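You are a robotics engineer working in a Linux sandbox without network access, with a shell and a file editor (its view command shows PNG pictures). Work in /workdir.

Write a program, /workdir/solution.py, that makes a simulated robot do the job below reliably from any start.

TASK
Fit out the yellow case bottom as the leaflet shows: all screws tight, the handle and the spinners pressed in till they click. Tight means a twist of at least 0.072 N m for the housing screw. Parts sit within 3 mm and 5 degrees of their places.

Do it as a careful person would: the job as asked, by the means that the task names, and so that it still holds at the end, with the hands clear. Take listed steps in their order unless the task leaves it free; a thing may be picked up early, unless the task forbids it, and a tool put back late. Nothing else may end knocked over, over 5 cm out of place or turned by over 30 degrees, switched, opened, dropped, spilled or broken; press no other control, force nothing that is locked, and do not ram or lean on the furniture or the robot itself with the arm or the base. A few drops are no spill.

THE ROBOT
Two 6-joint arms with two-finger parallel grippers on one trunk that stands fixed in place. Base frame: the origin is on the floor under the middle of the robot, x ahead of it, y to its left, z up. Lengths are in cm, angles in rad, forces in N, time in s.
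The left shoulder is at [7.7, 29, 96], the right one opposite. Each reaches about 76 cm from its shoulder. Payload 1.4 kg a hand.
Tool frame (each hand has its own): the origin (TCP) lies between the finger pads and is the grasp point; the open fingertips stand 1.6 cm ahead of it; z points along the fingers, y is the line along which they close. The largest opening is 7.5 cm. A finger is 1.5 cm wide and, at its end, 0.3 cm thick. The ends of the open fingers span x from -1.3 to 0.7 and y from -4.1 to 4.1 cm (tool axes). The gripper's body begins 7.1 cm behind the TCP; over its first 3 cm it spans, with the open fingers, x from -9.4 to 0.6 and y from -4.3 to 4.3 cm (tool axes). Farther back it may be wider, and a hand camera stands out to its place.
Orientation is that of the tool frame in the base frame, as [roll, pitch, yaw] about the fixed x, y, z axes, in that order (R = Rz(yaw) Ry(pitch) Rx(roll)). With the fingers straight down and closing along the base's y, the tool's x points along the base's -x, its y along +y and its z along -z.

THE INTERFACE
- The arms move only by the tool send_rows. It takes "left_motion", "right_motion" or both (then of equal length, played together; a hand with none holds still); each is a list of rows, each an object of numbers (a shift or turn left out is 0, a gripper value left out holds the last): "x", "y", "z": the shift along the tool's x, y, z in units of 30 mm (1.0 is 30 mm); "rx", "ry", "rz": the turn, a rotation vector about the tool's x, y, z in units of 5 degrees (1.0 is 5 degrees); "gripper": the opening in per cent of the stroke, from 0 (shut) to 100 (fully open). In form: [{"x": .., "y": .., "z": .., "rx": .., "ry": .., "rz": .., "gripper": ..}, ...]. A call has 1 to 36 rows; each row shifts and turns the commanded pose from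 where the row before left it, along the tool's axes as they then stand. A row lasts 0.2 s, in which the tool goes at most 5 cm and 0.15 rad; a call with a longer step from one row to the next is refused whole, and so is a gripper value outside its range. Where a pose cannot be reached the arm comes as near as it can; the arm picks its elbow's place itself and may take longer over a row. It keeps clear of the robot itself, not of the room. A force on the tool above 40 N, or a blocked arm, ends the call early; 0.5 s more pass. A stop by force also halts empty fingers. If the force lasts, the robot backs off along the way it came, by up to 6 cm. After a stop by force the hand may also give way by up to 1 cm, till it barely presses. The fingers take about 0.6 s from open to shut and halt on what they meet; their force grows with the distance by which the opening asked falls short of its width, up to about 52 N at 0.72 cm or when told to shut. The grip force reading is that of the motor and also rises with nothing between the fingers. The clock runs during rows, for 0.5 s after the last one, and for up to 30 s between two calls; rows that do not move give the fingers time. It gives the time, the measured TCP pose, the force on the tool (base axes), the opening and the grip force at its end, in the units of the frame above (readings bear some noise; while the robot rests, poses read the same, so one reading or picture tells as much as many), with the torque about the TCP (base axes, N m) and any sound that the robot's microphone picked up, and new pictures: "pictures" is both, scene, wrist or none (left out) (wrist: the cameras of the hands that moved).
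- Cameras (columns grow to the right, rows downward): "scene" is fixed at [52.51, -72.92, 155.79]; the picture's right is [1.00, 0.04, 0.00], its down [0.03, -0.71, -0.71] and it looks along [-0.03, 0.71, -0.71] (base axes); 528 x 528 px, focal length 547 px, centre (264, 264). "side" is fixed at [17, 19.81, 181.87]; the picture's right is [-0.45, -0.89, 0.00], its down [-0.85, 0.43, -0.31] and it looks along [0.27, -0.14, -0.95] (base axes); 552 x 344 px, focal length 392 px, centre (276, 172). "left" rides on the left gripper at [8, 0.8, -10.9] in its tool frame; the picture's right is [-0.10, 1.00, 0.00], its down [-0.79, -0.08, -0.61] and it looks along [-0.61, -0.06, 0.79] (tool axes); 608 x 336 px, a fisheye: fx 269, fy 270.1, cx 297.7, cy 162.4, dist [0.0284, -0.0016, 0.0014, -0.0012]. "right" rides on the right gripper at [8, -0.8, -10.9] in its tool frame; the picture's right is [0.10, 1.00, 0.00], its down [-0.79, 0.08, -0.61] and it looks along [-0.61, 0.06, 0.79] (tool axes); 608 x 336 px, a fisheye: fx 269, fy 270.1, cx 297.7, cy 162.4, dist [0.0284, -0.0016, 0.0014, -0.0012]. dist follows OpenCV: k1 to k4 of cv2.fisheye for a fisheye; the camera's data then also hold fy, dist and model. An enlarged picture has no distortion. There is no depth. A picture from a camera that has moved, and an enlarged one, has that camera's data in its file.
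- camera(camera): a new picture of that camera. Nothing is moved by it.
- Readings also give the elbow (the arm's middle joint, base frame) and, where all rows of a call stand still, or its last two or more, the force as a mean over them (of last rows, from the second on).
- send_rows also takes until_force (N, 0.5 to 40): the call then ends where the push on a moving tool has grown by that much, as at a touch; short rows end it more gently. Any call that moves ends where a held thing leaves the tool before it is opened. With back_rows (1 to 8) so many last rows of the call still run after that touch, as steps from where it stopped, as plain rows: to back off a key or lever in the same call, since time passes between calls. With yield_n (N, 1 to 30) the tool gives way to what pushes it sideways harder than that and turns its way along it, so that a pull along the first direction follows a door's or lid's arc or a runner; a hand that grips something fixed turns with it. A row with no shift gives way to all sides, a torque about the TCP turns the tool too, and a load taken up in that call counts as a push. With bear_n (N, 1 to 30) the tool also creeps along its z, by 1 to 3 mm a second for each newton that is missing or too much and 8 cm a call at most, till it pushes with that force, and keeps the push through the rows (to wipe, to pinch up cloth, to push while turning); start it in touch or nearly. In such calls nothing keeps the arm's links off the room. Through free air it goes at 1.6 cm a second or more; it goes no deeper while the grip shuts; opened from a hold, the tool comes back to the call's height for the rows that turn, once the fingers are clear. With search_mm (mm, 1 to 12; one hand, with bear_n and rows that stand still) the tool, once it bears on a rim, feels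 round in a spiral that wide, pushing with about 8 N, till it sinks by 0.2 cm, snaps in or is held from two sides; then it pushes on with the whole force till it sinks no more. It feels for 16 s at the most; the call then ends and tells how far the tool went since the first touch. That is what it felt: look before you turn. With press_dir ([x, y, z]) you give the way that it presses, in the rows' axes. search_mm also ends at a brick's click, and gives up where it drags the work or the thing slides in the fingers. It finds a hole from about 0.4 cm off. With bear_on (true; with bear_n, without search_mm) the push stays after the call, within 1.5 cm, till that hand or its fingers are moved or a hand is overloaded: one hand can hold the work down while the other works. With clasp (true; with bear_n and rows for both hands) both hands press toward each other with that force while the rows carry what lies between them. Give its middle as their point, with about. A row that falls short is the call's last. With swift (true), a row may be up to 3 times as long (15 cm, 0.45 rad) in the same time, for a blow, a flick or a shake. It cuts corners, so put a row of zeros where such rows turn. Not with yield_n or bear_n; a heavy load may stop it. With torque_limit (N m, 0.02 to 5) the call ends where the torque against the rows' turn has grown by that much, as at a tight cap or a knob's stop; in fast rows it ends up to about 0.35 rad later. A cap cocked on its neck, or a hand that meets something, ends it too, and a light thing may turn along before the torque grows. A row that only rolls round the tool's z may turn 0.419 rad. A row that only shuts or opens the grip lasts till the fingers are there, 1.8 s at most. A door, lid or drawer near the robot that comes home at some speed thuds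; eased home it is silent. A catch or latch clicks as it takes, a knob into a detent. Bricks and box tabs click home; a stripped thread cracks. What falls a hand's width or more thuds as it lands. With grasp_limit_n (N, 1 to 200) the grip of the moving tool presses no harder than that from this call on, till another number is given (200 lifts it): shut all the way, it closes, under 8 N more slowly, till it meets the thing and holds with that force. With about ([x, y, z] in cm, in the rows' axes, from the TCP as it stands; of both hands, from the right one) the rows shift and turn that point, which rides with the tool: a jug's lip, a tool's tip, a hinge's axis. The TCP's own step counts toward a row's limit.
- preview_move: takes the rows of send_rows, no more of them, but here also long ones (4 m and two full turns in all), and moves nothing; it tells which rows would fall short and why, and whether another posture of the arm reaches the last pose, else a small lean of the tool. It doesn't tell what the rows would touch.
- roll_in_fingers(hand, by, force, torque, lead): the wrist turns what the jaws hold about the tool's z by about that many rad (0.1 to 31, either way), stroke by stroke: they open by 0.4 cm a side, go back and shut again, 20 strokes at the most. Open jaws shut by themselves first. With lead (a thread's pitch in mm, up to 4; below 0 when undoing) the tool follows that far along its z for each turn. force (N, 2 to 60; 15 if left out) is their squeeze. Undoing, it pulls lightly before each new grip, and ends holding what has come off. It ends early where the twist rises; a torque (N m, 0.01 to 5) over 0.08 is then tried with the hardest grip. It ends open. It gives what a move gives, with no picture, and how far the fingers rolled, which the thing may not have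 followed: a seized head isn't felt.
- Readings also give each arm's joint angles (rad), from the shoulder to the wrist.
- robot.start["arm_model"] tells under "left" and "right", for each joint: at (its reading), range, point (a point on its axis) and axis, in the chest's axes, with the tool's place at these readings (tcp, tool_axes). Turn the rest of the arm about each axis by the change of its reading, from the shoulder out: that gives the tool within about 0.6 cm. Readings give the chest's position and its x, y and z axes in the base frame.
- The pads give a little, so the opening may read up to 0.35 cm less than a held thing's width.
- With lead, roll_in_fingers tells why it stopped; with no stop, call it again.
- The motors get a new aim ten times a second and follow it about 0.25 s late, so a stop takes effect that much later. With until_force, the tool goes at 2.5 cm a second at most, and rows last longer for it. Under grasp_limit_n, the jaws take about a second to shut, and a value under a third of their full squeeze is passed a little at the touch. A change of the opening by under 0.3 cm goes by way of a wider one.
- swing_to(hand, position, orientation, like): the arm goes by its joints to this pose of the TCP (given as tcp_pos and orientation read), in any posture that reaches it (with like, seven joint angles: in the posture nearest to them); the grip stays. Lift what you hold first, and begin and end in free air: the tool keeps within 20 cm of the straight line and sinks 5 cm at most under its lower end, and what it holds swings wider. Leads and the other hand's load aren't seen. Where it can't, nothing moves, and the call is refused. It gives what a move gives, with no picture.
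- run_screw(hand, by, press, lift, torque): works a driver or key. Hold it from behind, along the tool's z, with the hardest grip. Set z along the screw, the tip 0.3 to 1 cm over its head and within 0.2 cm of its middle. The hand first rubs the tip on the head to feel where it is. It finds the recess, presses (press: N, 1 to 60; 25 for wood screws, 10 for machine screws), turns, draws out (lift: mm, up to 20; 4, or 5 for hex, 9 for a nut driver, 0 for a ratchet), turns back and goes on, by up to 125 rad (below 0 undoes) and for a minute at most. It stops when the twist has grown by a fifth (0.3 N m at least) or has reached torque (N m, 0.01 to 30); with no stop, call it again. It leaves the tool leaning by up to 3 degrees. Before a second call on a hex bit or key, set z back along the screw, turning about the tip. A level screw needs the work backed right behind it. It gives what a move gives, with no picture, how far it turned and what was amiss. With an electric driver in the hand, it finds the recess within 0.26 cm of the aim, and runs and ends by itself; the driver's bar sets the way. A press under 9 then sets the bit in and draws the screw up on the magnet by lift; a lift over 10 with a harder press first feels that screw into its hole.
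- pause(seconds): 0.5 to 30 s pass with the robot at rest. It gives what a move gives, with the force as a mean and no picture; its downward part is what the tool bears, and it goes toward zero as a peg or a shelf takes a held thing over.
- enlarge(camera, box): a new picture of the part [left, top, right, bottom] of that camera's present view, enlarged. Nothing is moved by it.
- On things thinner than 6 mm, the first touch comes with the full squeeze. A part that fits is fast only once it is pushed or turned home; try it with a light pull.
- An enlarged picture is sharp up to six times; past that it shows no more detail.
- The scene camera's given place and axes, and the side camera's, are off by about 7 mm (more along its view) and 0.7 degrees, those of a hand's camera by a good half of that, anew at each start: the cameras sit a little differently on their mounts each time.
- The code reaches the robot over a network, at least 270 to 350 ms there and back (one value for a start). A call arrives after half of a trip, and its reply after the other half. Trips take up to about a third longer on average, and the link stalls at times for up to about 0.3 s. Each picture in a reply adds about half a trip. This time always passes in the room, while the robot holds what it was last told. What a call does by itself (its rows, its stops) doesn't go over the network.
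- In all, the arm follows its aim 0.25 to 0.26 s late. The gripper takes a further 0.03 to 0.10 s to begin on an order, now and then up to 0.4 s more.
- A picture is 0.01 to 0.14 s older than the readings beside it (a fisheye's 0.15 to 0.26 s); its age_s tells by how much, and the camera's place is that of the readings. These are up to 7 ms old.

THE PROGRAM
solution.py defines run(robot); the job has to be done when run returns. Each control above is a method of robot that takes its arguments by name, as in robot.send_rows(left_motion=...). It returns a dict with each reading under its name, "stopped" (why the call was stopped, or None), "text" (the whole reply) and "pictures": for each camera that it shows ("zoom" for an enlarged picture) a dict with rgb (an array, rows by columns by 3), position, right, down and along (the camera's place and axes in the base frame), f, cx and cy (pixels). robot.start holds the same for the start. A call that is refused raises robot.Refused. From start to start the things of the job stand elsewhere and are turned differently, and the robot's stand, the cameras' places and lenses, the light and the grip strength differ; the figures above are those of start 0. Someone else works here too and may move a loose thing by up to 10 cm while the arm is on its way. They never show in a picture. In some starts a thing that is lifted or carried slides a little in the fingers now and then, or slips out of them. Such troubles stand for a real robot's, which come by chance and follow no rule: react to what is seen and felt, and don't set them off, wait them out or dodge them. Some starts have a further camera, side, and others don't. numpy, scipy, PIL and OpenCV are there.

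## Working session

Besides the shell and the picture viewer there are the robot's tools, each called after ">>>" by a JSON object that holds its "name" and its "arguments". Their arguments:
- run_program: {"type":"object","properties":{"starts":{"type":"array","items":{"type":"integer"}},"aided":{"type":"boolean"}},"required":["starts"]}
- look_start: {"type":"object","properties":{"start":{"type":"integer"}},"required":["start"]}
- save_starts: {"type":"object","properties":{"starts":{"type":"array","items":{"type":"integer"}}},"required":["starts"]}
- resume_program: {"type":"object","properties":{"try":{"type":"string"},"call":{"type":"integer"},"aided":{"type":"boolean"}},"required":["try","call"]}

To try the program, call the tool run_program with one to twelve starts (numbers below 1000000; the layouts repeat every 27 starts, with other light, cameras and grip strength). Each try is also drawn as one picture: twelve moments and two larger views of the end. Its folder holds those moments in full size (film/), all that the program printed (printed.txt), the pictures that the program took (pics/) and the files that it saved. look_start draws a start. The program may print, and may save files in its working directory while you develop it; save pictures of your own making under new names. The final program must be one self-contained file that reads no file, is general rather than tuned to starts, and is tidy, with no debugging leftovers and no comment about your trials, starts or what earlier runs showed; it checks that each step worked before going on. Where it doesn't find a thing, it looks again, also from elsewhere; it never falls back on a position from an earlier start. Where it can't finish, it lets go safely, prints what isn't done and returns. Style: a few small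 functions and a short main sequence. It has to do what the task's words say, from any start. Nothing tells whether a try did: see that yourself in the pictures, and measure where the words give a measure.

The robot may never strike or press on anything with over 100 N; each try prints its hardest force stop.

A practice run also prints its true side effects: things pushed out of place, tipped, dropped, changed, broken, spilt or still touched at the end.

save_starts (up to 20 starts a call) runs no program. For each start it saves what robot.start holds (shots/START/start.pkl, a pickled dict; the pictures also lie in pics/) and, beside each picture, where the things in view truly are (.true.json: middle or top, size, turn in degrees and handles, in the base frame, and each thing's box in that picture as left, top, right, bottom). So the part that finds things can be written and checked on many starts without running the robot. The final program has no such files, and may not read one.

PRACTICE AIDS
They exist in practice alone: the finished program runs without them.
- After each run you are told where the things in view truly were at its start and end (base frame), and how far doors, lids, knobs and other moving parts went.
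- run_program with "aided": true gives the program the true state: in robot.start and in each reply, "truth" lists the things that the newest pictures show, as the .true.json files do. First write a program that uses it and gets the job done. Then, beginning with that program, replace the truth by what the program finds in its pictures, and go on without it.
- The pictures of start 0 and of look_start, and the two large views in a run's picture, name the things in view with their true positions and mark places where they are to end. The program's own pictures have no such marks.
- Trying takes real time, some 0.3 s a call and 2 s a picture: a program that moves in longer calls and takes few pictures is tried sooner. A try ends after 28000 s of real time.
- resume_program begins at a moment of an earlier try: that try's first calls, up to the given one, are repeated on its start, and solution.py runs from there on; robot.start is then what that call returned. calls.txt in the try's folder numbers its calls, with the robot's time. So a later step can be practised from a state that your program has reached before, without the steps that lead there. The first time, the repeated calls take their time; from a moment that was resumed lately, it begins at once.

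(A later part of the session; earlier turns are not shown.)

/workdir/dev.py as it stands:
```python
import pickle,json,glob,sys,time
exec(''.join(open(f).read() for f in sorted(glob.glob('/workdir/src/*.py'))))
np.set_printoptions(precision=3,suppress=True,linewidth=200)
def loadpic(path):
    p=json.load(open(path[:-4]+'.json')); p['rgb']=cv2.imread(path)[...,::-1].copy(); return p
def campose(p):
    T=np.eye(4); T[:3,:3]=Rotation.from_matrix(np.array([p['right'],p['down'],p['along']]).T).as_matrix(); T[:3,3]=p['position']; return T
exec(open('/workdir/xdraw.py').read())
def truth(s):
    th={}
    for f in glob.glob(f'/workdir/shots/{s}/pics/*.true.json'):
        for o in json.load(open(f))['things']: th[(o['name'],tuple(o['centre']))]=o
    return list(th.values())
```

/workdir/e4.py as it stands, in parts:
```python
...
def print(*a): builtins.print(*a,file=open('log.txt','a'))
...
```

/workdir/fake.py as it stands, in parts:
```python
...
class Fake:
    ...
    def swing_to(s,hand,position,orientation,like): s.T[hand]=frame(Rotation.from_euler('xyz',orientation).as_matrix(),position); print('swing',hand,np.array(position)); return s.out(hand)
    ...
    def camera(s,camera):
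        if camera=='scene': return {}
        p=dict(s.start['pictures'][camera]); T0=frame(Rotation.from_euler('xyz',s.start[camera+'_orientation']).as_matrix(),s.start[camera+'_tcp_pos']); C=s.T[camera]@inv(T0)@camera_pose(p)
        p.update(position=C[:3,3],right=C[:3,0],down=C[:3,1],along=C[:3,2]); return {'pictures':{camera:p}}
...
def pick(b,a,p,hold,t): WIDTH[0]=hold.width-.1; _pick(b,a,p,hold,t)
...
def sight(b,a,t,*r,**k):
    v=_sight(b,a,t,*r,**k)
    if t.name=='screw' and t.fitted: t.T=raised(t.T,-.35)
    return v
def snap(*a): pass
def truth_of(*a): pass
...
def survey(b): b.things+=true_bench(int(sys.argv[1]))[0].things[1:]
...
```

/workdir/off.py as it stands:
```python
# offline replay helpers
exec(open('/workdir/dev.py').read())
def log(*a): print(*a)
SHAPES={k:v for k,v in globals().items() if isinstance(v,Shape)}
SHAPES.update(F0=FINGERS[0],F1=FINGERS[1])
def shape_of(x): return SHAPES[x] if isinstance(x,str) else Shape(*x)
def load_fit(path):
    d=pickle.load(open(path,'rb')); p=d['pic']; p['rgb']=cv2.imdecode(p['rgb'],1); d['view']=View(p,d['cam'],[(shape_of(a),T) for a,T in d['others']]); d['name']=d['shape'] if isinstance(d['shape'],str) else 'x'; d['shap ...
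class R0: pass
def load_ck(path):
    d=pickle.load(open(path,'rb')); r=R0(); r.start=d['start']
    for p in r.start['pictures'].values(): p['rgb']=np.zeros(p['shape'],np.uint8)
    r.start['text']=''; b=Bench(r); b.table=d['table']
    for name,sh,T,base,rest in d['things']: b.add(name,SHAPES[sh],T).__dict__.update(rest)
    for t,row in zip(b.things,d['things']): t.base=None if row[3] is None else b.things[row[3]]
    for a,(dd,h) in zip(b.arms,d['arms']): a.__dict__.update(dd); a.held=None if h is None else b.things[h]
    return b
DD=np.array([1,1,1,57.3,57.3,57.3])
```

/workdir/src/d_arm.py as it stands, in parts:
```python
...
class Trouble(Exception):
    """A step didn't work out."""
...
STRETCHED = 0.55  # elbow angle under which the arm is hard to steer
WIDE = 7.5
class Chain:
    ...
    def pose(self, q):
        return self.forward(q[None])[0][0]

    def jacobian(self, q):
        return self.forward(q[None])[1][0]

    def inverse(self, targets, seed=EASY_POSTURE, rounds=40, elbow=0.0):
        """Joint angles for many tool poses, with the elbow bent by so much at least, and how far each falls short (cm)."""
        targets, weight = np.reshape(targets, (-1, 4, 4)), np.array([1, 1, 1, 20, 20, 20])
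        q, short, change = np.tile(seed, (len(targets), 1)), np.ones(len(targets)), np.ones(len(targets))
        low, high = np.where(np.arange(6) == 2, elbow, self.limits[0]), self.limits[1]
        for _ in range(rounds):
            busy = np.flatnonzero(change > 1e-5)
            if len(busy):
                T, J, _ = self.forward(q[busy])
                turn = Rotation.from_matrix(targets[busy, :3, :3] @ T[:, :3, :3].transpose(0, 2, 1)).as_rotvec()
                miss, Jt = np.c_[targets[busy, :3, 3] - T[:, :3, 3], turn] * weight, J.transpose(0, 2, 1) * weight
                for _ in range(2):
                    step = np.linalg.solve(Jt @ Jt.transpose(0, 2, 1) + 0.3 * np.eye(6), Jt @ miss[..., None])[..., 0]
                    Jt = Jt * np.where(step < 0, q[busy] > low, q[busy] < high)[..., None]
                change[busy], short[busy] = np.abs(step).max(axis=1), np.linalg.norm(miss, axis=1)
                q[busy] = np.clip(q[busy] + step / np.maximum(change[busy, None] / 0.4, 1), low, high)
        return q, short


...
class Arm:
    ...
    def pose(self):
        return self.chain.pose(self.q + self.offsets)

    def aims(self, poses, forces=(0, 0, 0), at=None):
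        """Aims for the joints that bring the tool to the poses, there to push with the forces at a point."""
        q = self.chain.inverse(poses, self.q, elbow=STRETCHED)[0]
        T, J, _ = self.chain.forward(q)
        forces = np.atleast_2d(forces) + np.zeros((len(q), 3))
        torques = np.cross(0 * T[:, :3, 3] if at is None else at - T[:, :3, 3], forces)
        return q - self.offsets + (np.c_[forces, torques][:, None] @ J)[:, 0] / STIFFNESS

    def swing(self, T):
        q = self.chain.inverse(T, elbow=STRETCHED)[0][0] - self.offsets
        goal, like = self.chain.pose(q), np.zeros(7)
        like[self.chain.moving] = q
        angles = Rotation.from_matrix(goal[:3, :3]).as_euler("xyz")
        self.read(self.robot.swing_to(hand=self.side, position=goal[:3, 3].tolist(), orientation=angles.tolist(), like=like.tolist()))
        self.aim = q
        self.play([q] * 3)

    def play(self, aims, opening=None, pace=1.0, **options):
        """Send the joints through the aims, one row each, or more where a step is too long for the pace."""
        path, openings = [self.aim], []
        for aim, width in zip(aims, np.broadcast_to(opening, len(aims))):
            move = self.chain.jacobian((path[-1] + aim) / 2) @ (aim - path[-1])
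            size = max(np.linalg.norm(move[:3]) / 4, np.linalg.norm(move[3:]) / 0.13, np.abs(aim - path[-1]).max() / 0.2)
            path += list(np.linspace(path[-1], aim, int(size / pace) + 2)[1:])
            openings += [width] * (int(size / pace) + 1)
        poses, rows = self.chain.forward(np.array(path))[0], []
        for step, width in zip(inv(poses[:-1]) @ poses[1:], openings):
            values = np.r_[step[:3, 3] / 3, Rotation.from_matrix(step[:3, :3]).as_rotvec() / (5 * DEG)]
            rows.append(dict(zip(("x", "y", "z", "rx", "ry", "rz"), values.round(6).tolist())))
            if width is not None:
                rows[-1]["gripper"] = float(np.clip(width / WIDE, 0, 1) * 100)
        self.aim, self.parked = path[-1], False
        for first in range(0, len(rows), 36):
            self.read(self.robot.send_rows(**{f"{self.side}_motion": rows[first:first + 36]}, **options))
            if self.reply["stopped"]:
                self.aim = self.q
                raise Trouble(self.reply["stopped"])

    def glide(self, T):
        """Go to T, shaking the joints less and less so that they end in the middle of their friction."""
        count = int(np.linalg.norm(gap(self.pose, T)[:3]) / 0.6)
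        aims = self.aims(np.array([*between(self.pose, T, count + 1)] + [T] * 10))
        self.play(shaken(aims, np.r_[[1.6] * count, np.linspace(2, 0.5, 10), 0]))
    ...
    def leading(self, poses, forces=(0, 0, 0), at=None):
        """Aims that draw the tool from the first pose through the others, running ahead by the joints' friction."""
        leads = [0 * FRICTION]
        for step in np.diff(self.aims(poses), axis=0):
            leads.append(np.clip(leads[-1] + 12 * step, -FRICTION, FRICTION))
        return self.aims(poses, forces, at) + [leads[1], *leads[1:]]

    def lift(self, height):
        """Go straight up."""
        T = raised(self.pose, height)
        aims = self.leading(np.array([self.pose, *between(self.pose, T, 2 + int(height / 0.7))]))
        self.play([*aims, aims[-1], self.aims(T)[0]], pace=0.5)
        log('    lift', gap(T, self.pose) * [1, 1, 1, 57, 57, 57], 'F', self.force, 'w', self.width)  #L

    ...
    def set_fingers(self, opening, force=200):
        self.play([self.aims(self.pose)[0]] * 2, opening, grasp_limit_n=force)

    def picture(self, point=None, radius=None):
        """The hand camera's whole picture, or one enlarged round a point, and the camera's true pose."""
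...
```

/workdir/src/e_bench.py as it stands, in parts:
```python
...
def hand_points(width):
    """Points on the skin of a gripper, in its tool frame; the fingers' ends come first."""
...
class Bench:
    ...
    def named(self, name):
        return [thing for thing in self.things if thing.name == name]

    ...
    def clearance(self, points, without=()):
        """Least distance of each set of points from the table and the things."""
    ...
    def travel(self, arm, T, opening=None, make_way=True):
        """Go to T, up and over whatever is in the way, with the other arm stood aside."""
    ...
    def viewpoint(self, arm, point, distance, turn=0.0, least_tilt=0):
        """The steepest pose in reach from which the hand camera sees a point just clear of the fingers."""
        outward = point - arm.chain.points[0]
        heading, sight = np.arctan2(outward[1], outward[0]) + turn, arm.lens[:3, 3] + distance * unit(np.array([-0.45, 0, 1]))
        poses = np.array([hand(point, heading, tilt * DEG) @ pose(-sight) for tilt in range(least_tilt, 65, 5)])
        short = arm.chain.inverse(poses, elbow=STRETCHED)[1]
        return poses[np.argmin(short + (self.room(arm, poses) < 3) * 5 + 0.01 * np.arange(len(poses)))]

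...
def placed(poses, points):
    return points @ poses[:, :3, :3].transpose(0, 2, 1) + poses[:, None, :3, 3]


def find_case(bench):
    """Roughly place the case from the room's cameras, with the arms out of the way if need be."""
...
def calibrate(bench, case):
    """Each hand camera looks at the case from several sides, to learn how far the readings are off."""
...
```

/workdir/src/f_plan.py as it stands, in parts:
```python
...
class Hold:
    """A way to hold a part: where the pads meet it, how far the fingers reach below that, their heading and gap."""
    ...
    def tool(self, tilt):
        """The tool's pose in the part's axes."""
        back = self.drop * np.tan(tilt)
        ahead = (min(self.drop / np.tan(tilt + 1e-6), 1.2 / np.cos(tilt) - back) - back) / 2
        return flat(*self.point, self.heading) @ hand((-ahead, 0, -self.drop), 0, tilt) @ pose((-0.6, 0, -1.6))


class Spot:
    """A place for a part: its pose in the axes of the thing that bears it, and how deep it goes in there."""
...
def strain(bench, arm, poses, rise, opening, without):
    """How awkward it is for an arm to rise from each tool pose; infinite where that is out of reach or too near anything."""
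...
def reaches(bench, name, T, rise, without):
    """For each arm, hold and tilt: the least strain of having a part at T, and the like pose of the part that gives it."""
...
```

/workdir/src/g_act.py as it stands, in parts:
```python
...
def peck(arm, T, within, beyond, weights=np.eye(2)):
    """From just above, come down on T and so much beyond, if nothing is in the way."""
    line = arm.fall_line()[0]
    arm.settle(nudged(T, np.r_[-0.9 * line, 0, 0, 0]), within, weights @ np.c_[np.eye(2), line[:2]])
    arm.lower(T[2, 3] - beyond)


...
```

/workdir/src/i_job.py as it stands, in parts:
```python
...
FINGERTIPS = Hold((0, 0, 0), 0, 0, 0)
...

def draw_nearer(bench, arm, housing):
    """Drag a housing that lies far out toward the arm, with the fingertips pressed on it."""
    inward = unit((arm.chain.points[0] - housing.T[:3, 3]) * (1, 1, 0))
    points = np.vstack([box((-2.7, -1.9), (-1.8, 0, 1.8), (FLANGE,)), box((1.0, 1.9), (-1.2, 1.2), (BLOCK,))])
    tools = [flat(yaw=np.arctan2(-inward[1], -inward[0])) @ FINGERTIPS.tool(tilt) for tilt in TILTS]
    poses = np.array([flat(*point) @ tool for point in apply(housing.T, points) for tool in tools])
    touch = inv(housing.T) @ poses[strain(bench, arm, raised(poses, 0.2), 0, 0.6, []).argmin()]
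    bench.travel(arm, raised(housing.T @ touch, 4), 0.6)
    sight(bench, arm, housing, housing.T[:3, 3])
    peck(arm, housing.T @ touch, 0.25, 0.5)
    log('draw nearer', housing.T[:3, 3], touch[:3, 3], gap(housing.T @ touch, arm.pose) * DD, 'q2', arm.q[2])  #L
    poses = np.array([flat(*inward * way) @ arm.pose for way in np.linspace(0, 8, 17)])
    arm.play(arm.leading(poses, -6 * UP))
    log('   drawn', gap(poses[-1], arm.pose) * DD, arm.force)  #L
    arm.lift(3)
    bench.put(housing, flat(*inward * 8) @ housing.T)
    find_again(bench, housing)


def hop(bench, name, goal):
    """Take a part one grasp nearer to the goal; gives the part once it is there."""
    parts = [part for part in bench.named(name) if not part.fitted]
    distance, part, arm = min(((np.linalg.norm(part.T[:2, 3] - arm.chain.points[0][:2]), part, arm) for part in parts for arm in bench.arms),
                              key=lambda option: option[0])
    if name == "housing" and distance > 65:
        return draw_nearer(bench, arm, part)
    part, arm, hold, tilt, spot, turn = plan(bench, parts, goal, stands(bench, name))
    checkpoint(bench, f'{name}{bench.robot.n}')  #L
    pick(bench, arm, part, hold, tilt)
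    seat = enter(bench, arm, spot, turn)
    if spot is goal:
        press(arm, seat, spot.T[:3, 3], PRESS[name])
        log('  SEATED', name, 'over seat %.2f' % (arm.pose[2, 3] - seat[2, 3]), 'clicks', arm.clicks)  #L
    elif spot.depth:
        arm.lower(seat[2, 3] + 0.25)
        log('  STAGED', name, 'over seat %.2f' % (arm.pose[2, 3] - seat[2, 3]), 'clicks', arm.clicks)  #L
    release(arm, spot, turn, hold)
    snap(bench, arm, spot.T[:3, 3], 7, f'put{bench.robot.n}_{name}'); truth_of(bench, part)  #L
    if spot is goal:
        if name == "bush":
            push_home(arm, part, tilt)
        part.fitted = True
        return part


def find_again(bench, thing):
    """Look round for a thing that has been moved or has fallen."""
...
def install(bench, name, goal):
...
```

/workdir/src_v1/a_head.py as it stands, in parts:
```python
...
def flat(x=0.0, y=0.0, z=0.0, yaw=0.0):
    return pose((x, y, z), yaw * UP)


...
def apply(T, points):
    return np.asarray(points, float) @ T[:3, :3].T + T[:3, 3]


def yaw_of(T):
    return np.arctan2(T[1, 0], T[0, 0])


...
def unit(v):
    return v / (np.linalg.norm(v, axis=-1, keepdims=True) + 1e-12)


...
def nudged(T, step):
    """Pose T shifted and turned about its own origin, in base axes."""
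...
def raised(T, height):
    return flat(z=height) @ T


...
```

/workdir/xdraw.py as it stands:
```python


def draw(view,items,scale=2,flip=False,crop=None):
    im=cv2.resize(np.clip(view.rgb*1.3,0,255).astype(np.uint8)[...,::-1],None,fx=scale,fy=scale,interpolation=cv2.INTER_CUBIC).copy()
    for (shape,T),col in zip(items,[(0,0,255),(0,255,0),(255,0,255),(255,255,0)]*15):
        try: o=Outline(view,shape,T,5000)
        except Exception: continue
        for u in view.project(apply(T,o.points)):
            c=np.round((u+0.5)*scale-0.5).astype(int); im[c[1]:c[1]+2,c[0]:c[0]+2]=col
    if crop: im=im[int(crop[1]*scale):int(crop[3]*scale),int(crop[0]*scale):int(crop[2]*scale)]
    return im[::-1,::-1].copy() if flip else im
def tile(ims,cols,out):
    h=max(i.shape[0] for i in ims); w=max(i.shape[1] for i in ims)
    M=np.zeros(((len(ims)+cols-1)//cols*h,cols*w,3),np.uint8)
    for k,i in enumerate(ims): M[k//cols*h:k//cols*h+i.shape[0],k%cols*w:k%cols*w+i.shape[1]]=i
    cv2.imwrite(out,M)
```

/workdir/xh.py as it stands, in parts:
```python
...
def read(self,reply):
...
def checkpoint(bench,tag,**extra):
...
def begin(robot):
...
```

>>> {"name": "resume_program", "arguments": {"try": "033_start2", "call": 87, "aided": true}}

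```text
start 2: the program ran to its end; ended at 200 s after 0 calls; force stops 0; side effects: cb housing2 is still touched; picture: runs/034_start2/film.png
truly, at the start (base frame, cm): case bottom middle [56.5, 3.6, 76.6], turned -90.0 degrees; swivel bush middle [46.0, -17.5, 75.2], turned -92.0 degrees; swivel bush middle [45.8, -21.5, 75.2], turned -92.0 degrees; wheel housing middle [50.7, 28.7, 75.1], turned -88.0 degrees; wheel housing middle [51.7, 39.4, 75.1], turned 94.0 degrees; swivel bush middle [45.7, -25.5, 75.2], turned -92.0 degrees; wheel housing middle [64.1, 30.8, 75.1], turned -101.0 degrees; swivel bush middle [45.5, -29.5, 75.2], turned -92.0 degrees; wheel housing middle [75.4, 35.3, 75.1], turned 61.0 degrees; twin spinner middle [55.9, -29.4, 78.3], turned -97.0 degrees; twin spinner middle [54.8, -38.3, 78.3], turned -97.0 degrees; housing screw middle [37.2, -23.1, 75.2], turned -99.0 degrees; twin spinner middle [64.9, -30.6, 78.3], turned -97.0 degrees; housing screw middle [36.6, -27.1, 75.2], turned -99.0 degrees; twin spinner middle [63.7, -39.5, 78.3], turned -97.0 degrees; grab handle middle [39.9, 27.6, 75.6], turned -116.0 degrees
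truly, at the end (base frame, cm): case bottom middle [56.5, 3.6, 76.6], turned -90.0 degrees; swivel bush middle [46.0, -17.5, 75.2], turned -92.0 degrees; swivel bush middle [45.8, -21.5, 75.2], turned -92.0 degrees; wheel housing middle [50.8, 28.8, 89.5], turned -87.0 degrees; wheel housing middle [62.7, 15.4, 79.9], turned 90.0 degrees; swivel bush middle [45.7, -25.5, 75.2], turned -92.0 degrees; wheel housing middle [64.1, 30.8, 75.1], turned -101.0 degrees; swivel bush middle [45.5, -29.5, 75.2], turned -92.0 degrees; wheel housing middle [75.4, 35.3, 75.1], turned 61.0 degrees; housing screw middle [38.5, -15.2, 75.2], turned -99.0 degrees; twin spinner middle [55.9, -29.4, 78.3], turned -97.0 degrees; twin spinner middle [54.8, -38.3, 78.3], turned -97.0 degrees; housing screw middle [37.2, -23.1, 75.2], turned -99.0 degrees; twin spinner middle [64.9, -30.6, 78.3], turned -97.0 degrees; housing screw middle [36.6, -27.1, 75.2], turned -99.0 degrees; twin spinner middle [63.7, -39.5, 78.3], turned -97.0 degrees
{'stopped': None, 't': 199.8, 'left_tcp_pos': [50.79, 27.43, 90.86], 'left_orientation': [3.049, 0.26, -1.564], 'left_contact_force': [-3.5, 0.5, -2.2], 'left_ft_torque': [-0.02, -0.05, 0.04], 'left_width': 5.54, 'left_grip_force': 34.2, 'left_joint angles': [0.056, 0.864, 0.0, 0.859, 1.531, 1.824, 1.658], 'left_elbow': [28.06, 28.96, 113.1], 'left hand out of reach, approached as far as the arm can': 'row 6 (row 6: joint 4 at its end (1 is at the shoulder); short by 0.6 cm and 0.0 rad)', 'right_tcp_pos': [26.3, -41.35, 101.37], 'right_orientation': [3.14, -0.005, 2.653], 'right_contact_force': [1.0, -0.2, 0.6], 'right_ft_torque': [-0.01, -0.04, -0.01], 'right_width': 7.5, 'right_grip_force': 0.1, 'right_joint angles': [-0.508, 0.028, 0.0, 1.665, 1.454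, 1.569, -0.019], 'right_elbow': [8.3, -31.23, 122.55], "left joints allow a turn about the tool's z of": [0.0, -0.349], 'chest position': [-0.0, 0.0, 95.99], 'chest axes': [[1.0, 0.0, 0.0], [0.0, 1.0, 0.0], [0.0, 0.0, 1.0]]}
t: 199.8
left_tcp_pos: [50.79, 27.43, 90.86]
left_orientation: [3.049, 0.26, -1.564]
left_contact_force: [-3.5, 0.5, -2.2]
left_ft_torque: [-0.02, -0.05, 0.04]
left_width: 5.54
left_grip_force: 34.2
left_joint angles: [0.056, 0.864, 0.0, 0.859, 1.531, 1.824, 1.658]
left_elbow: [28.06, 28.96, 113.1]
left hand out of reach, approached as far as the arm can: row 6 (row 6: joint 4 at its end (1 is at the shoulder); short by 0.6 cm and 0.0 rad)
right_tcp_pos: [26.3, -41.35, 101.37]
right_orientation: [3.14, -0.005, 2.653]
right_contact_force: [1.0, -0.2, 0.6]
right_ft_torque: [-0.01, -0.04, -0.01]
right_width: 7.5
right_grip_force: 0.1
right_joint angles: [-0.508, 0.028, 0.0, 1.665, 1.454, 1.569, -0.019]
right_elbow: [8.3, -31.23, 122.55]
left joints allow a turn about the tool's z of: [0.0, -0.349]
chest position: [-0.0, 0.0, 95.99]
chest axes: [[1.0, 0.0, 0.0], [0.0, 1.0, 0.0], [0.0, 0.0, 1
```

```bash
cd /workdir
python3 - <<'E'
import re,glob,numpy as np
for f in sorted(glob.glob('/workdir/runs/033_start*/log.txt')):
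    out=[]
    for l in open(f):
        m=re.match(r'\s+held (\w+) change \[(.*?)\] w (\S+)',l)
        if m:
            g=np.array(m[2].split(),float)
            if np.linalg.norm(g[:3])>0.3 or np.abs(g[3:]).max()>7: out.append(f'{m[1]} {g.tolist()} w{m[3]}')
    print(f[-15:],*out,sep='\n   ')
E
grep -h -E "^  (SEATED|STAGED)" runs/033_start*/log.txt | awk '{a[$1" "$2]=a[$1" "$2]" "$5"/"$7} END{for(k in a)print k,a[k]}'; grep -c "entered?" runs/033_start*/log.txt;  python3 - <<'E'
import re,glob,numpy as np
# retries per hop and time per hop
for f in sorted(glob.glob('/workdir/runs/033_start*/log.txt')):
    txt=open(f).read().split('\nplan ')[1:]
    o=[]
    for h in txt:
        h=h.split('\ntighten')[0]; t=[float(x) for x in re.findall(r' t=(\d+)',h)]; t0=re.search(r'CHECKPOINT \w+ call \d+ t (\S+)',h)
        o.append('%s:%d/%dg/%ds'%(h[:2],h.count('entered?'),h.count('glide'),t[-1]-float(t0[1]) if t and t0 else 0))
    print(f[-15:-8],' '.join(o))
E
```

```text
_start0/log.txt
   screw [0.01, 0.02, -0.06, 2.27, 10.1, 0.15] w0.77
   screw [0.02, -0.01, 0.04, -2.14, -9.34, 0.86] w0.77
start13/log.txt
   housing [0.07, 0.01, -1.06, 0.6, -0.34, -0.33] w4.41
_start2/log.txt
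_start4/log.txt
   housing [-0.06, -0.02, -0.51, -0.36, 2.4, 0.33] w4.4
_start7/log.txt
   housing [0.05, 0.03, -0.35, 0.15, -2.25, 0.22] w4.41
   spinner [0.13, -0.21, -0.18, -4.0, -1.98, 0.48] w4.16
_start9/log.txt
SEATED housing  -0.09/0 -0.05/0 -0.09/0 -0.06/0 -0.09/0 -0.06/0 -0.06/0 -0.02/0 -0.08/0 -0.11/0 -0.15/0 -0.10/0 -0.00/0 -0.13/0 -0.36/0 -0.06/0 -0.06/0 -0.10/0 -0.11/0 -0.13/0
STAGED spinner  0.24/0 0.35/0 0.08/0
SEATED handle  -0.03/1 -0.02/1
SEATED spinner  -0.00/1 -0.04/1 0.09/1
SEATED bush  0.02/0 -0.26/0 -0.19/0 -0.15/0
SEATED screw  -0.07/0 -0.11/0 -0.34/0 -0.44/0 0.28/0 -0.33/0 -0.16/0 -0.14/0 -0.40/0 -0.31/0 -0.15/0 -0.20/0
runs/033_start0/log.txt:20
runs/033_start13/log.txt:22
runs/033_start2/log.txt:2
runs/033_start4/log.txt:16
runs/033_start7/log.txt:38
runs/033_start9/log.txt:20
_start0 ho:2/6g/36s ho:2/6g/35s ho:2/4g/34s ho:2/8g/48s ho:2/4g/42s sc:6/15g/98s sc:4/12g/72s sc:0/4g/18s sc:0/2g/30s
start13 ho:2/4g/33s ho:2/4g/37s ho:2/3g/29s ho:4/10g/68s ho:2/4g/44s sc:2/7g/44s sc:0/2g/18s sc:2/5g/38s sc:2/7g/43s ha:2/8g/47s bu:2/8g/43s
_start2 ho:2/5g/35s ho:0/2g/28s
_start4 ho:2/6g/40s ho:2/9g/47s ho:2/3g/32s ho:2/6g/46s ho:2/4g/46s ho:2/7g/46s sc:2/4g/48s sc:2/7g/46s sc:0/3g/43s
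_start7 ho:2/6g/34s ho:2/6g/47s ho:2/3g/33s ho:2/21g/280s sc:2/9g/49s sc:4/12g/71s sc:2/6g/45s ha:2/10g/44s bu:2/11g/48s bu:2/3g/40s bu:2/9g/46s bu:2/8g/41s sp:2/7g/44s sp:2/7g/62s sp:2/6g/38s sp:2/8g/50s sp:2/6g/55s sp:2/5g/47s
_start9 ho:2/7g/36s ho:0/0g/6s ho:2/8g/42s ho:2/4g/35s ho:2/5g/45s ho:2/3g/40s ho:4/12g/76s sc:2/10g/47s sc:0/5g/12s sc:4/12g/65s sc:0/3g/44s
```

```bash
cd /workdir && cat > t38.py <<'E'
exec(open('/workdir/off.py').read())
import re
for run in ('033_start0','033_start4','033_start7','033_start9','033_start13'):
    parts=open(f'runs/{run}/log.txt').read().split('CHECKPOINT tighten')[1:]
    for h in parts:
        b=load_ck(f'runs/{run}/ck_tighten{h.split()[0]}.pkl'); h=h.split('\nplan')[0]
        m=re.search(r'\ntighten (\w+) tilt (\S+) \[\s*(\S+)\s+(\S+)\s*\]',h); arm=b.left if m[1]=='left' else b.right; tilt=float(m[2])*DEG; end=float(m[4])*DEG
        screw=min((s for s in b.named('screw') if s.fitted and not getattr(s,'tight',0)),key=lambda s:0); hole=apply(screw.base.T,(HOLE_X,0,FLANGE))
        T=flat(*hole,end)@PINCH.tool(tilt); q=arm.chain.inverse(T,elbow=0.55)[0][0]; J=arm.chain.jacobian(q)
        Jp=J[:3]+np.cross(J[3:].T,hole+0.15*UP-T[:3,3]).T
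        A=np.c_[Jp.T/100,J[5],J[3],J[4]]; sig=np.array([.15,.35,.35,.03,.025,.02]); pri=np.diag([1/5,1/5,1/5,1/2,1/.03,1/.03])
        S=np.linalg.inv((A/sig[:,None]).T@(A/sig[:,None])+pri@pri); G=S@(A/sig[:,None]**2).T
        rows=[]
        for lag,rise in re.findall(r'turn t\d+ \[.*?\] lag \[(.*?)\].*\n(?:   TEXT.*\n)*  stroke \d+ rise (\S+) twist \S+ True',h):
            w=G@(np.array(lag.split(),float)/1000*STIFFNESS/100); rows.append((float(rise),-w[3]))
        rows=np.array(rows)
        print(run[4:],m[1],m[2][:2],m[3],m[4],'lim margin',np.minimum(q-arm.chain.limits[0],arm.chain.limits[1]-q).round(2),'sd %.3f'%np.sqrt(S[3,3]))
        print('   ',' '.join(('|' if r<0.03 and rows[i-1,0]>=0.03 else '')+'%d'%(100*t) for i,(r,t) in enumerate(rows))[:520])
E
python3 t38.py
```

```text
start0 left 35 35. -10. lim margin [2.69 1.12 1.17 1.17 1.45 1.94] sd 0.024
    4 -1 0 0 -1 -3 -2 -1 0 1 -5 1 2 -3 -4 -3 -6 -5 -3 -3 -1 -3 -2 -1 -4 -4 -4 -4 -3 3 0 0 2 0 0 1 -3 5 -7 -2 -10 -5 |-8 4 -3 -2 -7 1 2 5 8 5 2 6 2 3 1 -5 -2 5 2 8 3 5 -3 -3 1 -5 8 1 7 6 4 0 0 -2 -3 -2 0 0 -2 0 3 -2 7 -2 -5 0 6 7 2 10 10 9 9 12
start0 left 17 15. -105. lim margin [2.68 1.25 1.31 0.57 1.22 0.57] sd 0.022
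    7 3 6 0 0 0 3 3 0 1 -1 -1 -1 0 -6 |-12 -13 -10 0 0 3 -7
start4 left 39 40. -10. lim margin [2.75 1.14 1.25 1.27 1.47 1.98] sd 0.025
    -2 1 9 3 -1 0 -4 0 -2 0 3 3 2 4 0 5 6 5 4 3 10 3 8 11 12 12 4 6 12 4 6 9 20 5 11 10 15 |10 15 13 12 17 14 13 21 15 8 7 7 7 13 15 14 20 13
start4 left 20 15. -105. lim margin [2.76 1.18 1.18 0.49 1.17 0.49] sd 0.023
    4 2 5 4 4 14 3 14 14 9 11 13 5 18 16 |20
start7 left 39 35. -10. lim margin [2.76 1.11 1.17 1.23 1.48 2.  ] sd 0.025
    0 -5 7 3 7 7 1 9 12 10 10 6 9 10 8 6 17 10 15 13 14 10 13 18 10 16 20 14 17 18 18 8 7 3 3 9 6 3 8 9 7 5 |11 14 8
start7 left 20 10. -110. lim margin [2.76 1.09 1.   0.36 1.17 0.39] sd 0.023
    4 0 3 1 4 2 6 3 7 9 10 14 13 10 13 11 11 15 |28 19 13 11 19 26
start7 left 48 -5. -55. lim margin [2.57 0.82 0.68 1.13 1.17 1.7 ] sd 0.030
    2 6 -1 6 5 1 0 5 0 0 0 2 0 2 -1 9 4 3 4 -4 2 2 -2 0 5 8 0 0 0 6 8 0 5 1 8 1 |4 4 6
start9 right 45 60. -5. lim margin [2.42 0.81 0.62 0.96 1.07 1.53] sd 0.030
    0 -1 2 -3 8 4 7 10 8 7 17 6 13 14 3 5 11 13 12 16 16 17 21 18 17 19 26 16 22 0 -4 |12 -3 3 15 6 22 19 12 1 4 0 19 13 10 19 23 12 10 21
start9 left 20 10. -110. lim margin [2.53 0.88 0.6  0.26 1.17 0.64] sd 0.023
    7 0 -1 7 67
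start13 left 39 30. -10. lim margin [2.7  1.1  1.16 1.23 1.44 1.94] sd 0.025
    0 1 6 1 4 2 2 0 4 5 7 5 4 1 5 6 7 8 10 3 5 3 9 4 5 7 1 8 2 5 1 7 13 3 12 8 12 13 10 8 11 6 8 5 5 11 9 7
start13 left 20 15. -105. lim margin [2.69 1.13 1.08 0.47 1.17 0.56] sd 0.023
    6 2 9 5 12 7 5 4 4 11 13 10 7 10 9 |13 14 12
start13 right 42 5. -25. lim margin [2.52 0.83 0.64 0.78 0.97 1.27] sd 0.030
    
```

```bash
cd /workdir && cp -r src src_v2 && python3 - <<'E'
import re
def sub(f,a,b):
    s=open(f).read(); assert s.count(a)==1,(f,a,s.count(a)); open(f,'w').write(s.replace(a,b))
f='src/d_arm.py'
sub(f,'''    def swing(self, T):
        q = self.chain.inverse(T, elbow=STRETCHED)[0][0] - self.offsets
        goal, like = self.chain.pose(q), np.zeros(7)
        like[self.chain.moving] = q
        angles = Rotation.from_matrix(goal[:3, :3]).as_euler("xyz")
        self.read(self.robot.swing_to(hand=self.side, position=goal[:3, 3].tolist(), orientation=angles.tolist(), like=like.tolist()))
        self.aim = q
        self.play([q] * 3)
''','''    def anchor(self, q):
        """Go to an aim by the joints; the robot's commanded pose is then known exactly, whatever it was before."""
        goal, like = self.chain.pose(q), np.zeros(7)
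        like[self.chain.moving] = q
        angles = Rotation.from_matrix(goal[:3, :3]).as_euler("xyz")
        try:
            self.read(self.robot.swing_to(hand=self.side, position=goal[:3, 3].tolist(), orientation=angles.tolist(), like=like.tolist()))
        except self.robot.Refused as refusal:
            raise Trouble(f"the {self.side} arm can't swing: {refusal}")
        self.aim = self.q if self.reply["stopped"] else q

    def swing(self, T):
        self.anchor(self.chain.within(self.chain.inverse(T, elbow=STRETCHED)[0][0] - self.offsets))
        self.play([self.aim] * 3)
''')
sub(f,"for aim, width in zip(aims, np.broadcast_to(opening, len(aims))):","for aim, width in zip(self.chain.within(aims), np.broadcast_to(opening, len(aims))):")
sub(f,'''                raise Trouble(self.reply["stopped"])
''','''                raise Trouble(self.reply["stopped"])
            if any("out of reach" in key for key in self.reply):
                log('   SHORT', [(k, v) for k, v in self.reply.items() if 'reach' in k], self.q, path[-1])  #L
                self.anchor(self.chain.within(self.q))
                raise Trouble(f"the {self.side} arm fell short")
''')
sub(f,'''    def inverse(self, targets''','''    def within(self, q):
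        """Joint angles kept clear of the joints' ends and of a straight elbow."""
        return np.clip(q, np.where(np.arange(6) == 2, STRETCHED - 0.13, self.limits[0] + 0.03), self.limits[1] - 0.03)

    def inverse(self, targets''')
f='src/i_job.py'
s=open(f).read(); a=s.index('def draw_nearer'); b=s.index('def hop(')
s=s[:a]+'''def draw_nearer(bench, arm, housing):
    """Hook the shut fingertips into the bore of a housing that lies far out, and drag it toward the arm."""
    def hooks():
        return np.array([flat(*apply(housing.T, (BORE_X, 0, BLOCK)), heading) @ FINGERTIPS.tool(tilt) for tilt in TILTS])
    outward = (housing.T[:3, 3] - arm.chain.points[0]) * (1, 1, 0)
    heading, way = np.arctan2(outward[1], outward[0]), 61 * unit(outward) - outward
    costs = strain(bench, arm, raised(hooks(), -0.6), 2, 0.1, [housing])
    if costs.min() == np.inf:
        raise Trouble("a housing lies out of reach")
    bench.travel(arm, raised(hooks()[costs.argmin()], 3), 0.1)
    sight(bench, arm, housing, housing.T[:3, 3])
    peck(arm, hooks()[costs.argmin()], 0.2, 0.9)
    log('draw nearer', housing.T[:3, 3], TILTS[costs.argmin()] / DEG, gap(hooks()[costs.argmin()], arm.pose) * DD, 'q2', arm.q[2])  #L
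    snap(bench, arm, housing.T[:3, 3], 7, f'hook{bench.robot.n}')  #L
    poses = np.array([flat(*way * share) @ arm.pose for share in np.linspace(0, 1, 17)])
    arm.play(arm.leading(poses, -2 * UP))
    log('   drawn', gap(poses[-1], arm.pose) * DD, arm.force)  #L
    arm.lift(3)
    bench.put(housing, flat(*way) @ housing.T)
    find_again(bench, housing)


'''+s[b:]
open(f,'w').write(s)
E
cat > src/h_screw.py <<'E'


# ---------------------------------------------------------------- turning a screw home

PINCH = Hold((0, 0, 0.3), 0.2, 0, 0.9)
HARD_TURNS = 2.5  # with the hard pinch, from a head that is nearly down till well after the pads slip on it


def longest_stroke(bench, screw):
    """The arm, the tool pose at heading 0 and the headings that give the longest stroke round a screw."""
    headings, hole, strokes = np.arange(150, -151, -5) * DEG, apply(screw.base.T, (HOLE_X, 0, FLANGE)), []
    poses = np.array([flat(*hole, heading) @ PINCH.tool(tilt) for tilt in TILTS for heading in headings])
    tight = bench.clearance(placed(raised(poses, 0.3), hand_points(PINCH.opening)[0]), [screw]) < 0.25
    for arm in bench.arms:
        costs = np.where(tight, np.inf, strain(bench, arm, poses, 0.5, PINCH.opening, [screw])).reshape(len(TILTS), -1)
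        for tilt, row in zip(TILTS, costs):
            for first, end in np.flatnonzero(np.diff(np.r_[0, row < np.inf, 0])).reshape(-1, 2):
                strokes.append((np.log(min(end - first, 25)) - row[first:end].mean(), arm, PINCH.tool(tilt), headings[first:end][:25]))
    if not strokes:
        raise Trouble("a screw is out of reach")
    return max(strokes, key=lambda stroke: stroke[0])[1:]


def turn_screw(arm, axis, angle, force, hard):
    """Pinch the head and turn it clockwise, pushing with a force; tells whether the pads stayed on it."""
    start, steps = arm.pose, 1 + int(angle / (0.08 if hard else 0.12))
    axis = axis - start[:3, 1] * ((axis - start[:3, 3]) @ start[:3, 1])
    poses = np.array([flat(*axis, -a) @ flat(*-axis) @ start for a in np.linspace(0, angle, steps + 1)])
    try:
        arm.play([arm.aim, *arm.leading(poses, force, axis)], 0, grasp_limit_n=38 if hard else 20)
    except Trouble:
        return False
    log('    turn t%.0f' % CLOCK[0], gap(poses[-1], arm.pose) * DD, 'lag', ((arm.aims(poses[-1])[0] - arm.q) * 1000).round(), 'F', arm.force, 'w', arm.width, 'q2 %.2f' % arm.q[2], arm.reply[arm.side + '_grip_force'])  #L
    return arm.width > 0.6


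def tighten(bench, screw):
    """Run a screw down by strokes of the fingers, and go on with a hard pinch till they slip or the case turns along."""
    housing, (arm, tool, headings) = screw.base, longest_stroke(bench, screw)
    home, bias, on_head, rise, unseen, hard = housing.T, np.zeros(3), False, screw.local[2, 3] - FLANGE, 0.0, 0.0
    log('tighten', arm.side, 'tilt', np.arccos(-tool[2, 2]) / DEG, headings[[0, -1]] / DEG)  #L

    def hole():
        return apply(housing.T, (HOLE_X, 0, FLANGE))

    def at(heading, height):
        return flat(*hole() + (height + max(0, rise - 0.4)) * UP, heading) @ tool

    def look():
        arm.anchor(arm.aim)
        sight(bench, arm, screw, hole(), on_head)
        screw.local = flat(HOLE_X, 0, (inv(housing.T) @ screw.T)[2, 3])
        log('  screw gap %.2f' % (screw.local[2, 3] - FLANGE), 'hole in tool', apply(inv(arm.pose), hole()), 'creep', (gap(home, housing.T) * DD)[[0, 1, 2, 5]])  #L
        return screw.local[2, 3] - FLANGE
    for stroke in range(int(14 * 2 * np.pi / min(1, headings[0] - headings[-1]))):
        if not on_head:
            bench.travel(arm, at(headings[0], 2.5), 1.4)
        if not on_head or unseen > (2 if hard else 3):
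            rise, unseen = look(), 0.0
        if hard > HARD_TURNS * 2 * np.pi or hard and gap(home, housing.T)[5] < -5 * DEG:
            arm.lift(2.5)
            return
        if not on_head:
            peck(arm, at(headings[0], 0), 0.1, 0.2)
        firm = hard > 0 or rise < 0.02
        angle = min(headings[0] - headings[-1], 1.05 if firm else np.inf)
        homing = np.clip(1.5 * gap(housing.T, home)[:3], -1.5, 1.5) * (1, 1, 0)
        on_head = turn_screw(arm, hole(), angle, homing - (8 if firm else 5) * UP, firm)
        log('  stroke', stroke, 'rise %.2f' % rise, 'twist %.2f' % (hard / 6.28), on_head)  #L
        if on_head:
            unseen, hard = unseen + angle, hard + angle * firm
            poses = [at(heading, 0.3) for heading in np.linspace(headings[0] - angle, headings[0], 2 + int(angle / 0.12))]
            poses = flat(*bias) @ np.array(poses + [at(headings[0], 0), at(headings[0], -0.2)])
            arm.play([arm.aim, *arm.leading(np.array([arm.pose, *poses]))], 1.4)
            miss = gap(arm.pose, at(headings[0], 0))[:3]
            bias, on_head = np.clip(bias + 0.4 * miss * (1, 1, 0), -0.4, 0.4), np.linalg.norm(miss) < 0.45
            log('    back t%.0f' % CLOCK[0], 'miss', miss, 'bias', bias, 'F', arm.force, 'q2 %.2f' % arm.q[2])  #L
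        if not on_head:
            arm.set_fingers(1.4)
            arm.lift(1.5)
    raise Trouble("a screw doesn't get tight")
E
cat > e21.py <<'E'
import traceback
def truths(bench): 
    return [bench.robot.camera(camera=c).get('truth',[]) for c in ('scene',)]
def drops(bench,rng):
    case=bench.named('case')[0]
    for i,name in enumerate(['screw','bush','spinner','housing','screw','bush','spinner','handle']):
        try:
            opts=[]
            for part in bench.named(name)[:3]:
                for (arm,hold,k),(c,T) in reaches(bench,name,part.T,3,[part]).items(): opts.append((c+abs(k-11)*0.1+rng.random()*0.3,part,arm,hold,k,T))
            _,part,arm,hold,k,T=min(opts,key=lambda o:o[0]); part.local=part.local@inv(part.T)@T if part.base else None; part.T=T
            origin=part.T.copy(); log('DROP',i,name)
            pick(bench,arm,part,hold,TILTS[k])
            if i>=4 or rng.random()<0.3:
                to=apply(case.T,(rng.uniform(-12,12),rng.uniform(-7,0),0)); s=rng.uniform(0.2,1)
                T=nudged(arm.pose,np.r_[(to-part.T[:3,3])[:2]*s,5.5*min(1,2*s),0,0,0])
                if arm.chain.inverse(T,elbow=.6)[1][0]<.1: bench.travel(arm,T)
            part.T=arm.pose@arm.grip; arm.held=None; arm.play([arm.aim]*5,hold.opening+1)
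        except Trouble as e:
            log('TROUBLE',e)
            if not arm.held: continue
            part.T=arm.pose@arm.grip; arm.held=None; arm.play([arm.aim]*5,hold.opening+1)
        try:
            at=np.r_[part.T[:2,3],bench.table+1]; bench.things.remove(part); arm.lift(3); pics=[]
            for dist,turn,rad in ((27,0,None),(20,0.6,9)):
                bench.travel(arm,bench.viewpoint(arm,at,dist,turn),WIDE)
                for r in ([None,11] if rad is None else [rad]):
                    p,c=arm.picture(at,r) if r else arm.picture()
                    pics.append((p,c,arm.pose,arm.width))
            tr=bench.robot.camera(camera=arm.side).get('truth',[])+truths(bench)[0]
            checkpoint(bench,f'drop{i}',name=name,at=part.T,origin=origin,pics=pics,truth=tr,side=arm.side)
        except Trouble as e: log('TROUBLE',e)
def screws(bench,k):
    case=bench.named('case')[0]
    h=install(bench,'housing',Spot(case,POCKETS[k],.4)); s=install(bench,'screw',Spot(h,flat(HOLE_X,0,1.14),FLANGE))
    checkpoint(bench,f'tighten{bench.robot.n}')
    global turn_screw
    _turn=turn_screw; n=[0]
    def turn(arm,axis,angle,force,hard):
        n[0]+=1
        if n[0]==3:
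            try:
                T=arm.pose; arm.glide(raised(T,0.45)); arm.set_fingers(0,10); T=arm.pose; log('SLIDE start',T[2,3]-axis[2],arm.width,arm.reply[arm.side+'_grip_force'])
                for F in (4,8,11,14,17,20):
                    arm.play([arm.aims(T,(0,0,-F),axis)[0]]*4); log('SLIDE',F,'dz %.2f'%(arm.pose[2,3]-T[2,3]),arm.force,arm.width,arm.reply[arm.side+'_grip_force'])
                arm.play([arm.aims(arm.pose)[0]]*3)
            except Trouble as e: log('SLIDE',e)
            return False
        if hard and n[0]%4==0: truth_of(bench,s)
        return _turn(arm,axis,angle,force,hard)
    turn_screw=turn
    tighten(bench,s); truth_of(bench,s)
def run(robot):
    bench=begin(robot); log(os.getcwd())
    c=[o for o in robot.start['truth'] if 'case' in o['name']][0]['centre']; key=(c[0],c[1]); log(key)
    try:
        case=find_case(bench); calibrate(bench,case); survey(bench); checkpoint(bench,'survey')
        for h in bench.named('housing'):
            if np.linalg.norm(h.T[:2,3]-bench.left.chain.points[0][:2])>67 and key not in MODE:
                for o in bench.named('housing'): log('   housing',o.T[:2,3])
                try: draw_nearer(bench,bench.left,h); log('FOUND',h.T[:3,3],yaw_of(h.T)/DEG)
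                except Trouble as e: log('TROUBLE',e)
                truth_of(bench,h,True)
        if key in MODE: screws(bench,MODE[key])
        else: drops(bench,np.random.default_rng(int(abs(c[0]*100+c[1]*1000))))
        log('DONE')
    except Exception:
        log('CRASH',traceback.format_exc())
E
python3 - <<'E'
exec(open('/workdir/dev.py').read())
for s in range(17):
    th=truth(s); c=[o for o in th if 'case' in o['name']][0]
    print(s,c['centre'][:2],c['yaw'],'far housings',sorted(round(float(np.hypot(o['centre'][0]-6,o['centre'][1]-30))) for o in th if 'wheel housing' in o['name']))
E
```

```text
0 [54.6, 3.3] -92.0 far housings [44, 45, 55, 61]
1 [57.4, 1.7] -91.0 far housings [44, 48, 54, 66]
2 [56.5, 3.6] -90.0 far housings [45, 47, 58, 70]
3 [55.2, 2.4] -83.0 far housings [46, 48, 56, 69]
4 [56.1, 3.3] -93.0 far housings [44, 50, 54, 63]
5 [56.1, 1.2] -90.0 far housings [42, 46, 55, 66]
6 [54.7, 2.8] -92.0 far housings [44, 48, 57, 57]
7 [56.7, 4.1] -94.0 far housings [47, 48, 58, 71]
8 [56.9, 1.0] -90.0 far housings [41, 42, 52, 70]
9 [54.6, -9.5] -95.0 far housings [43, 47, 53, 58]
10 [55.1, 2.1] -84.0 far housings [42, 48, 53, 69]
11 [55.0, 2.2] -89.0 far housings [46, 47, 57, 61]
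12 [55.2, 2.3] -93.0 far housings [45, 49, 66, 66]
13 [55.7, 1.4] -92.0 far housings [44, 49, 61, 63]
14 [54.7, 2.1] -85.0 far housings [49, 49, 59, 64]
15 [54.6, -0.3] -91.0 far housings [43, 44, 55, 64]
16 [54.4, 2.6] -90.0 far housings [44, 46, 54, 64]
```

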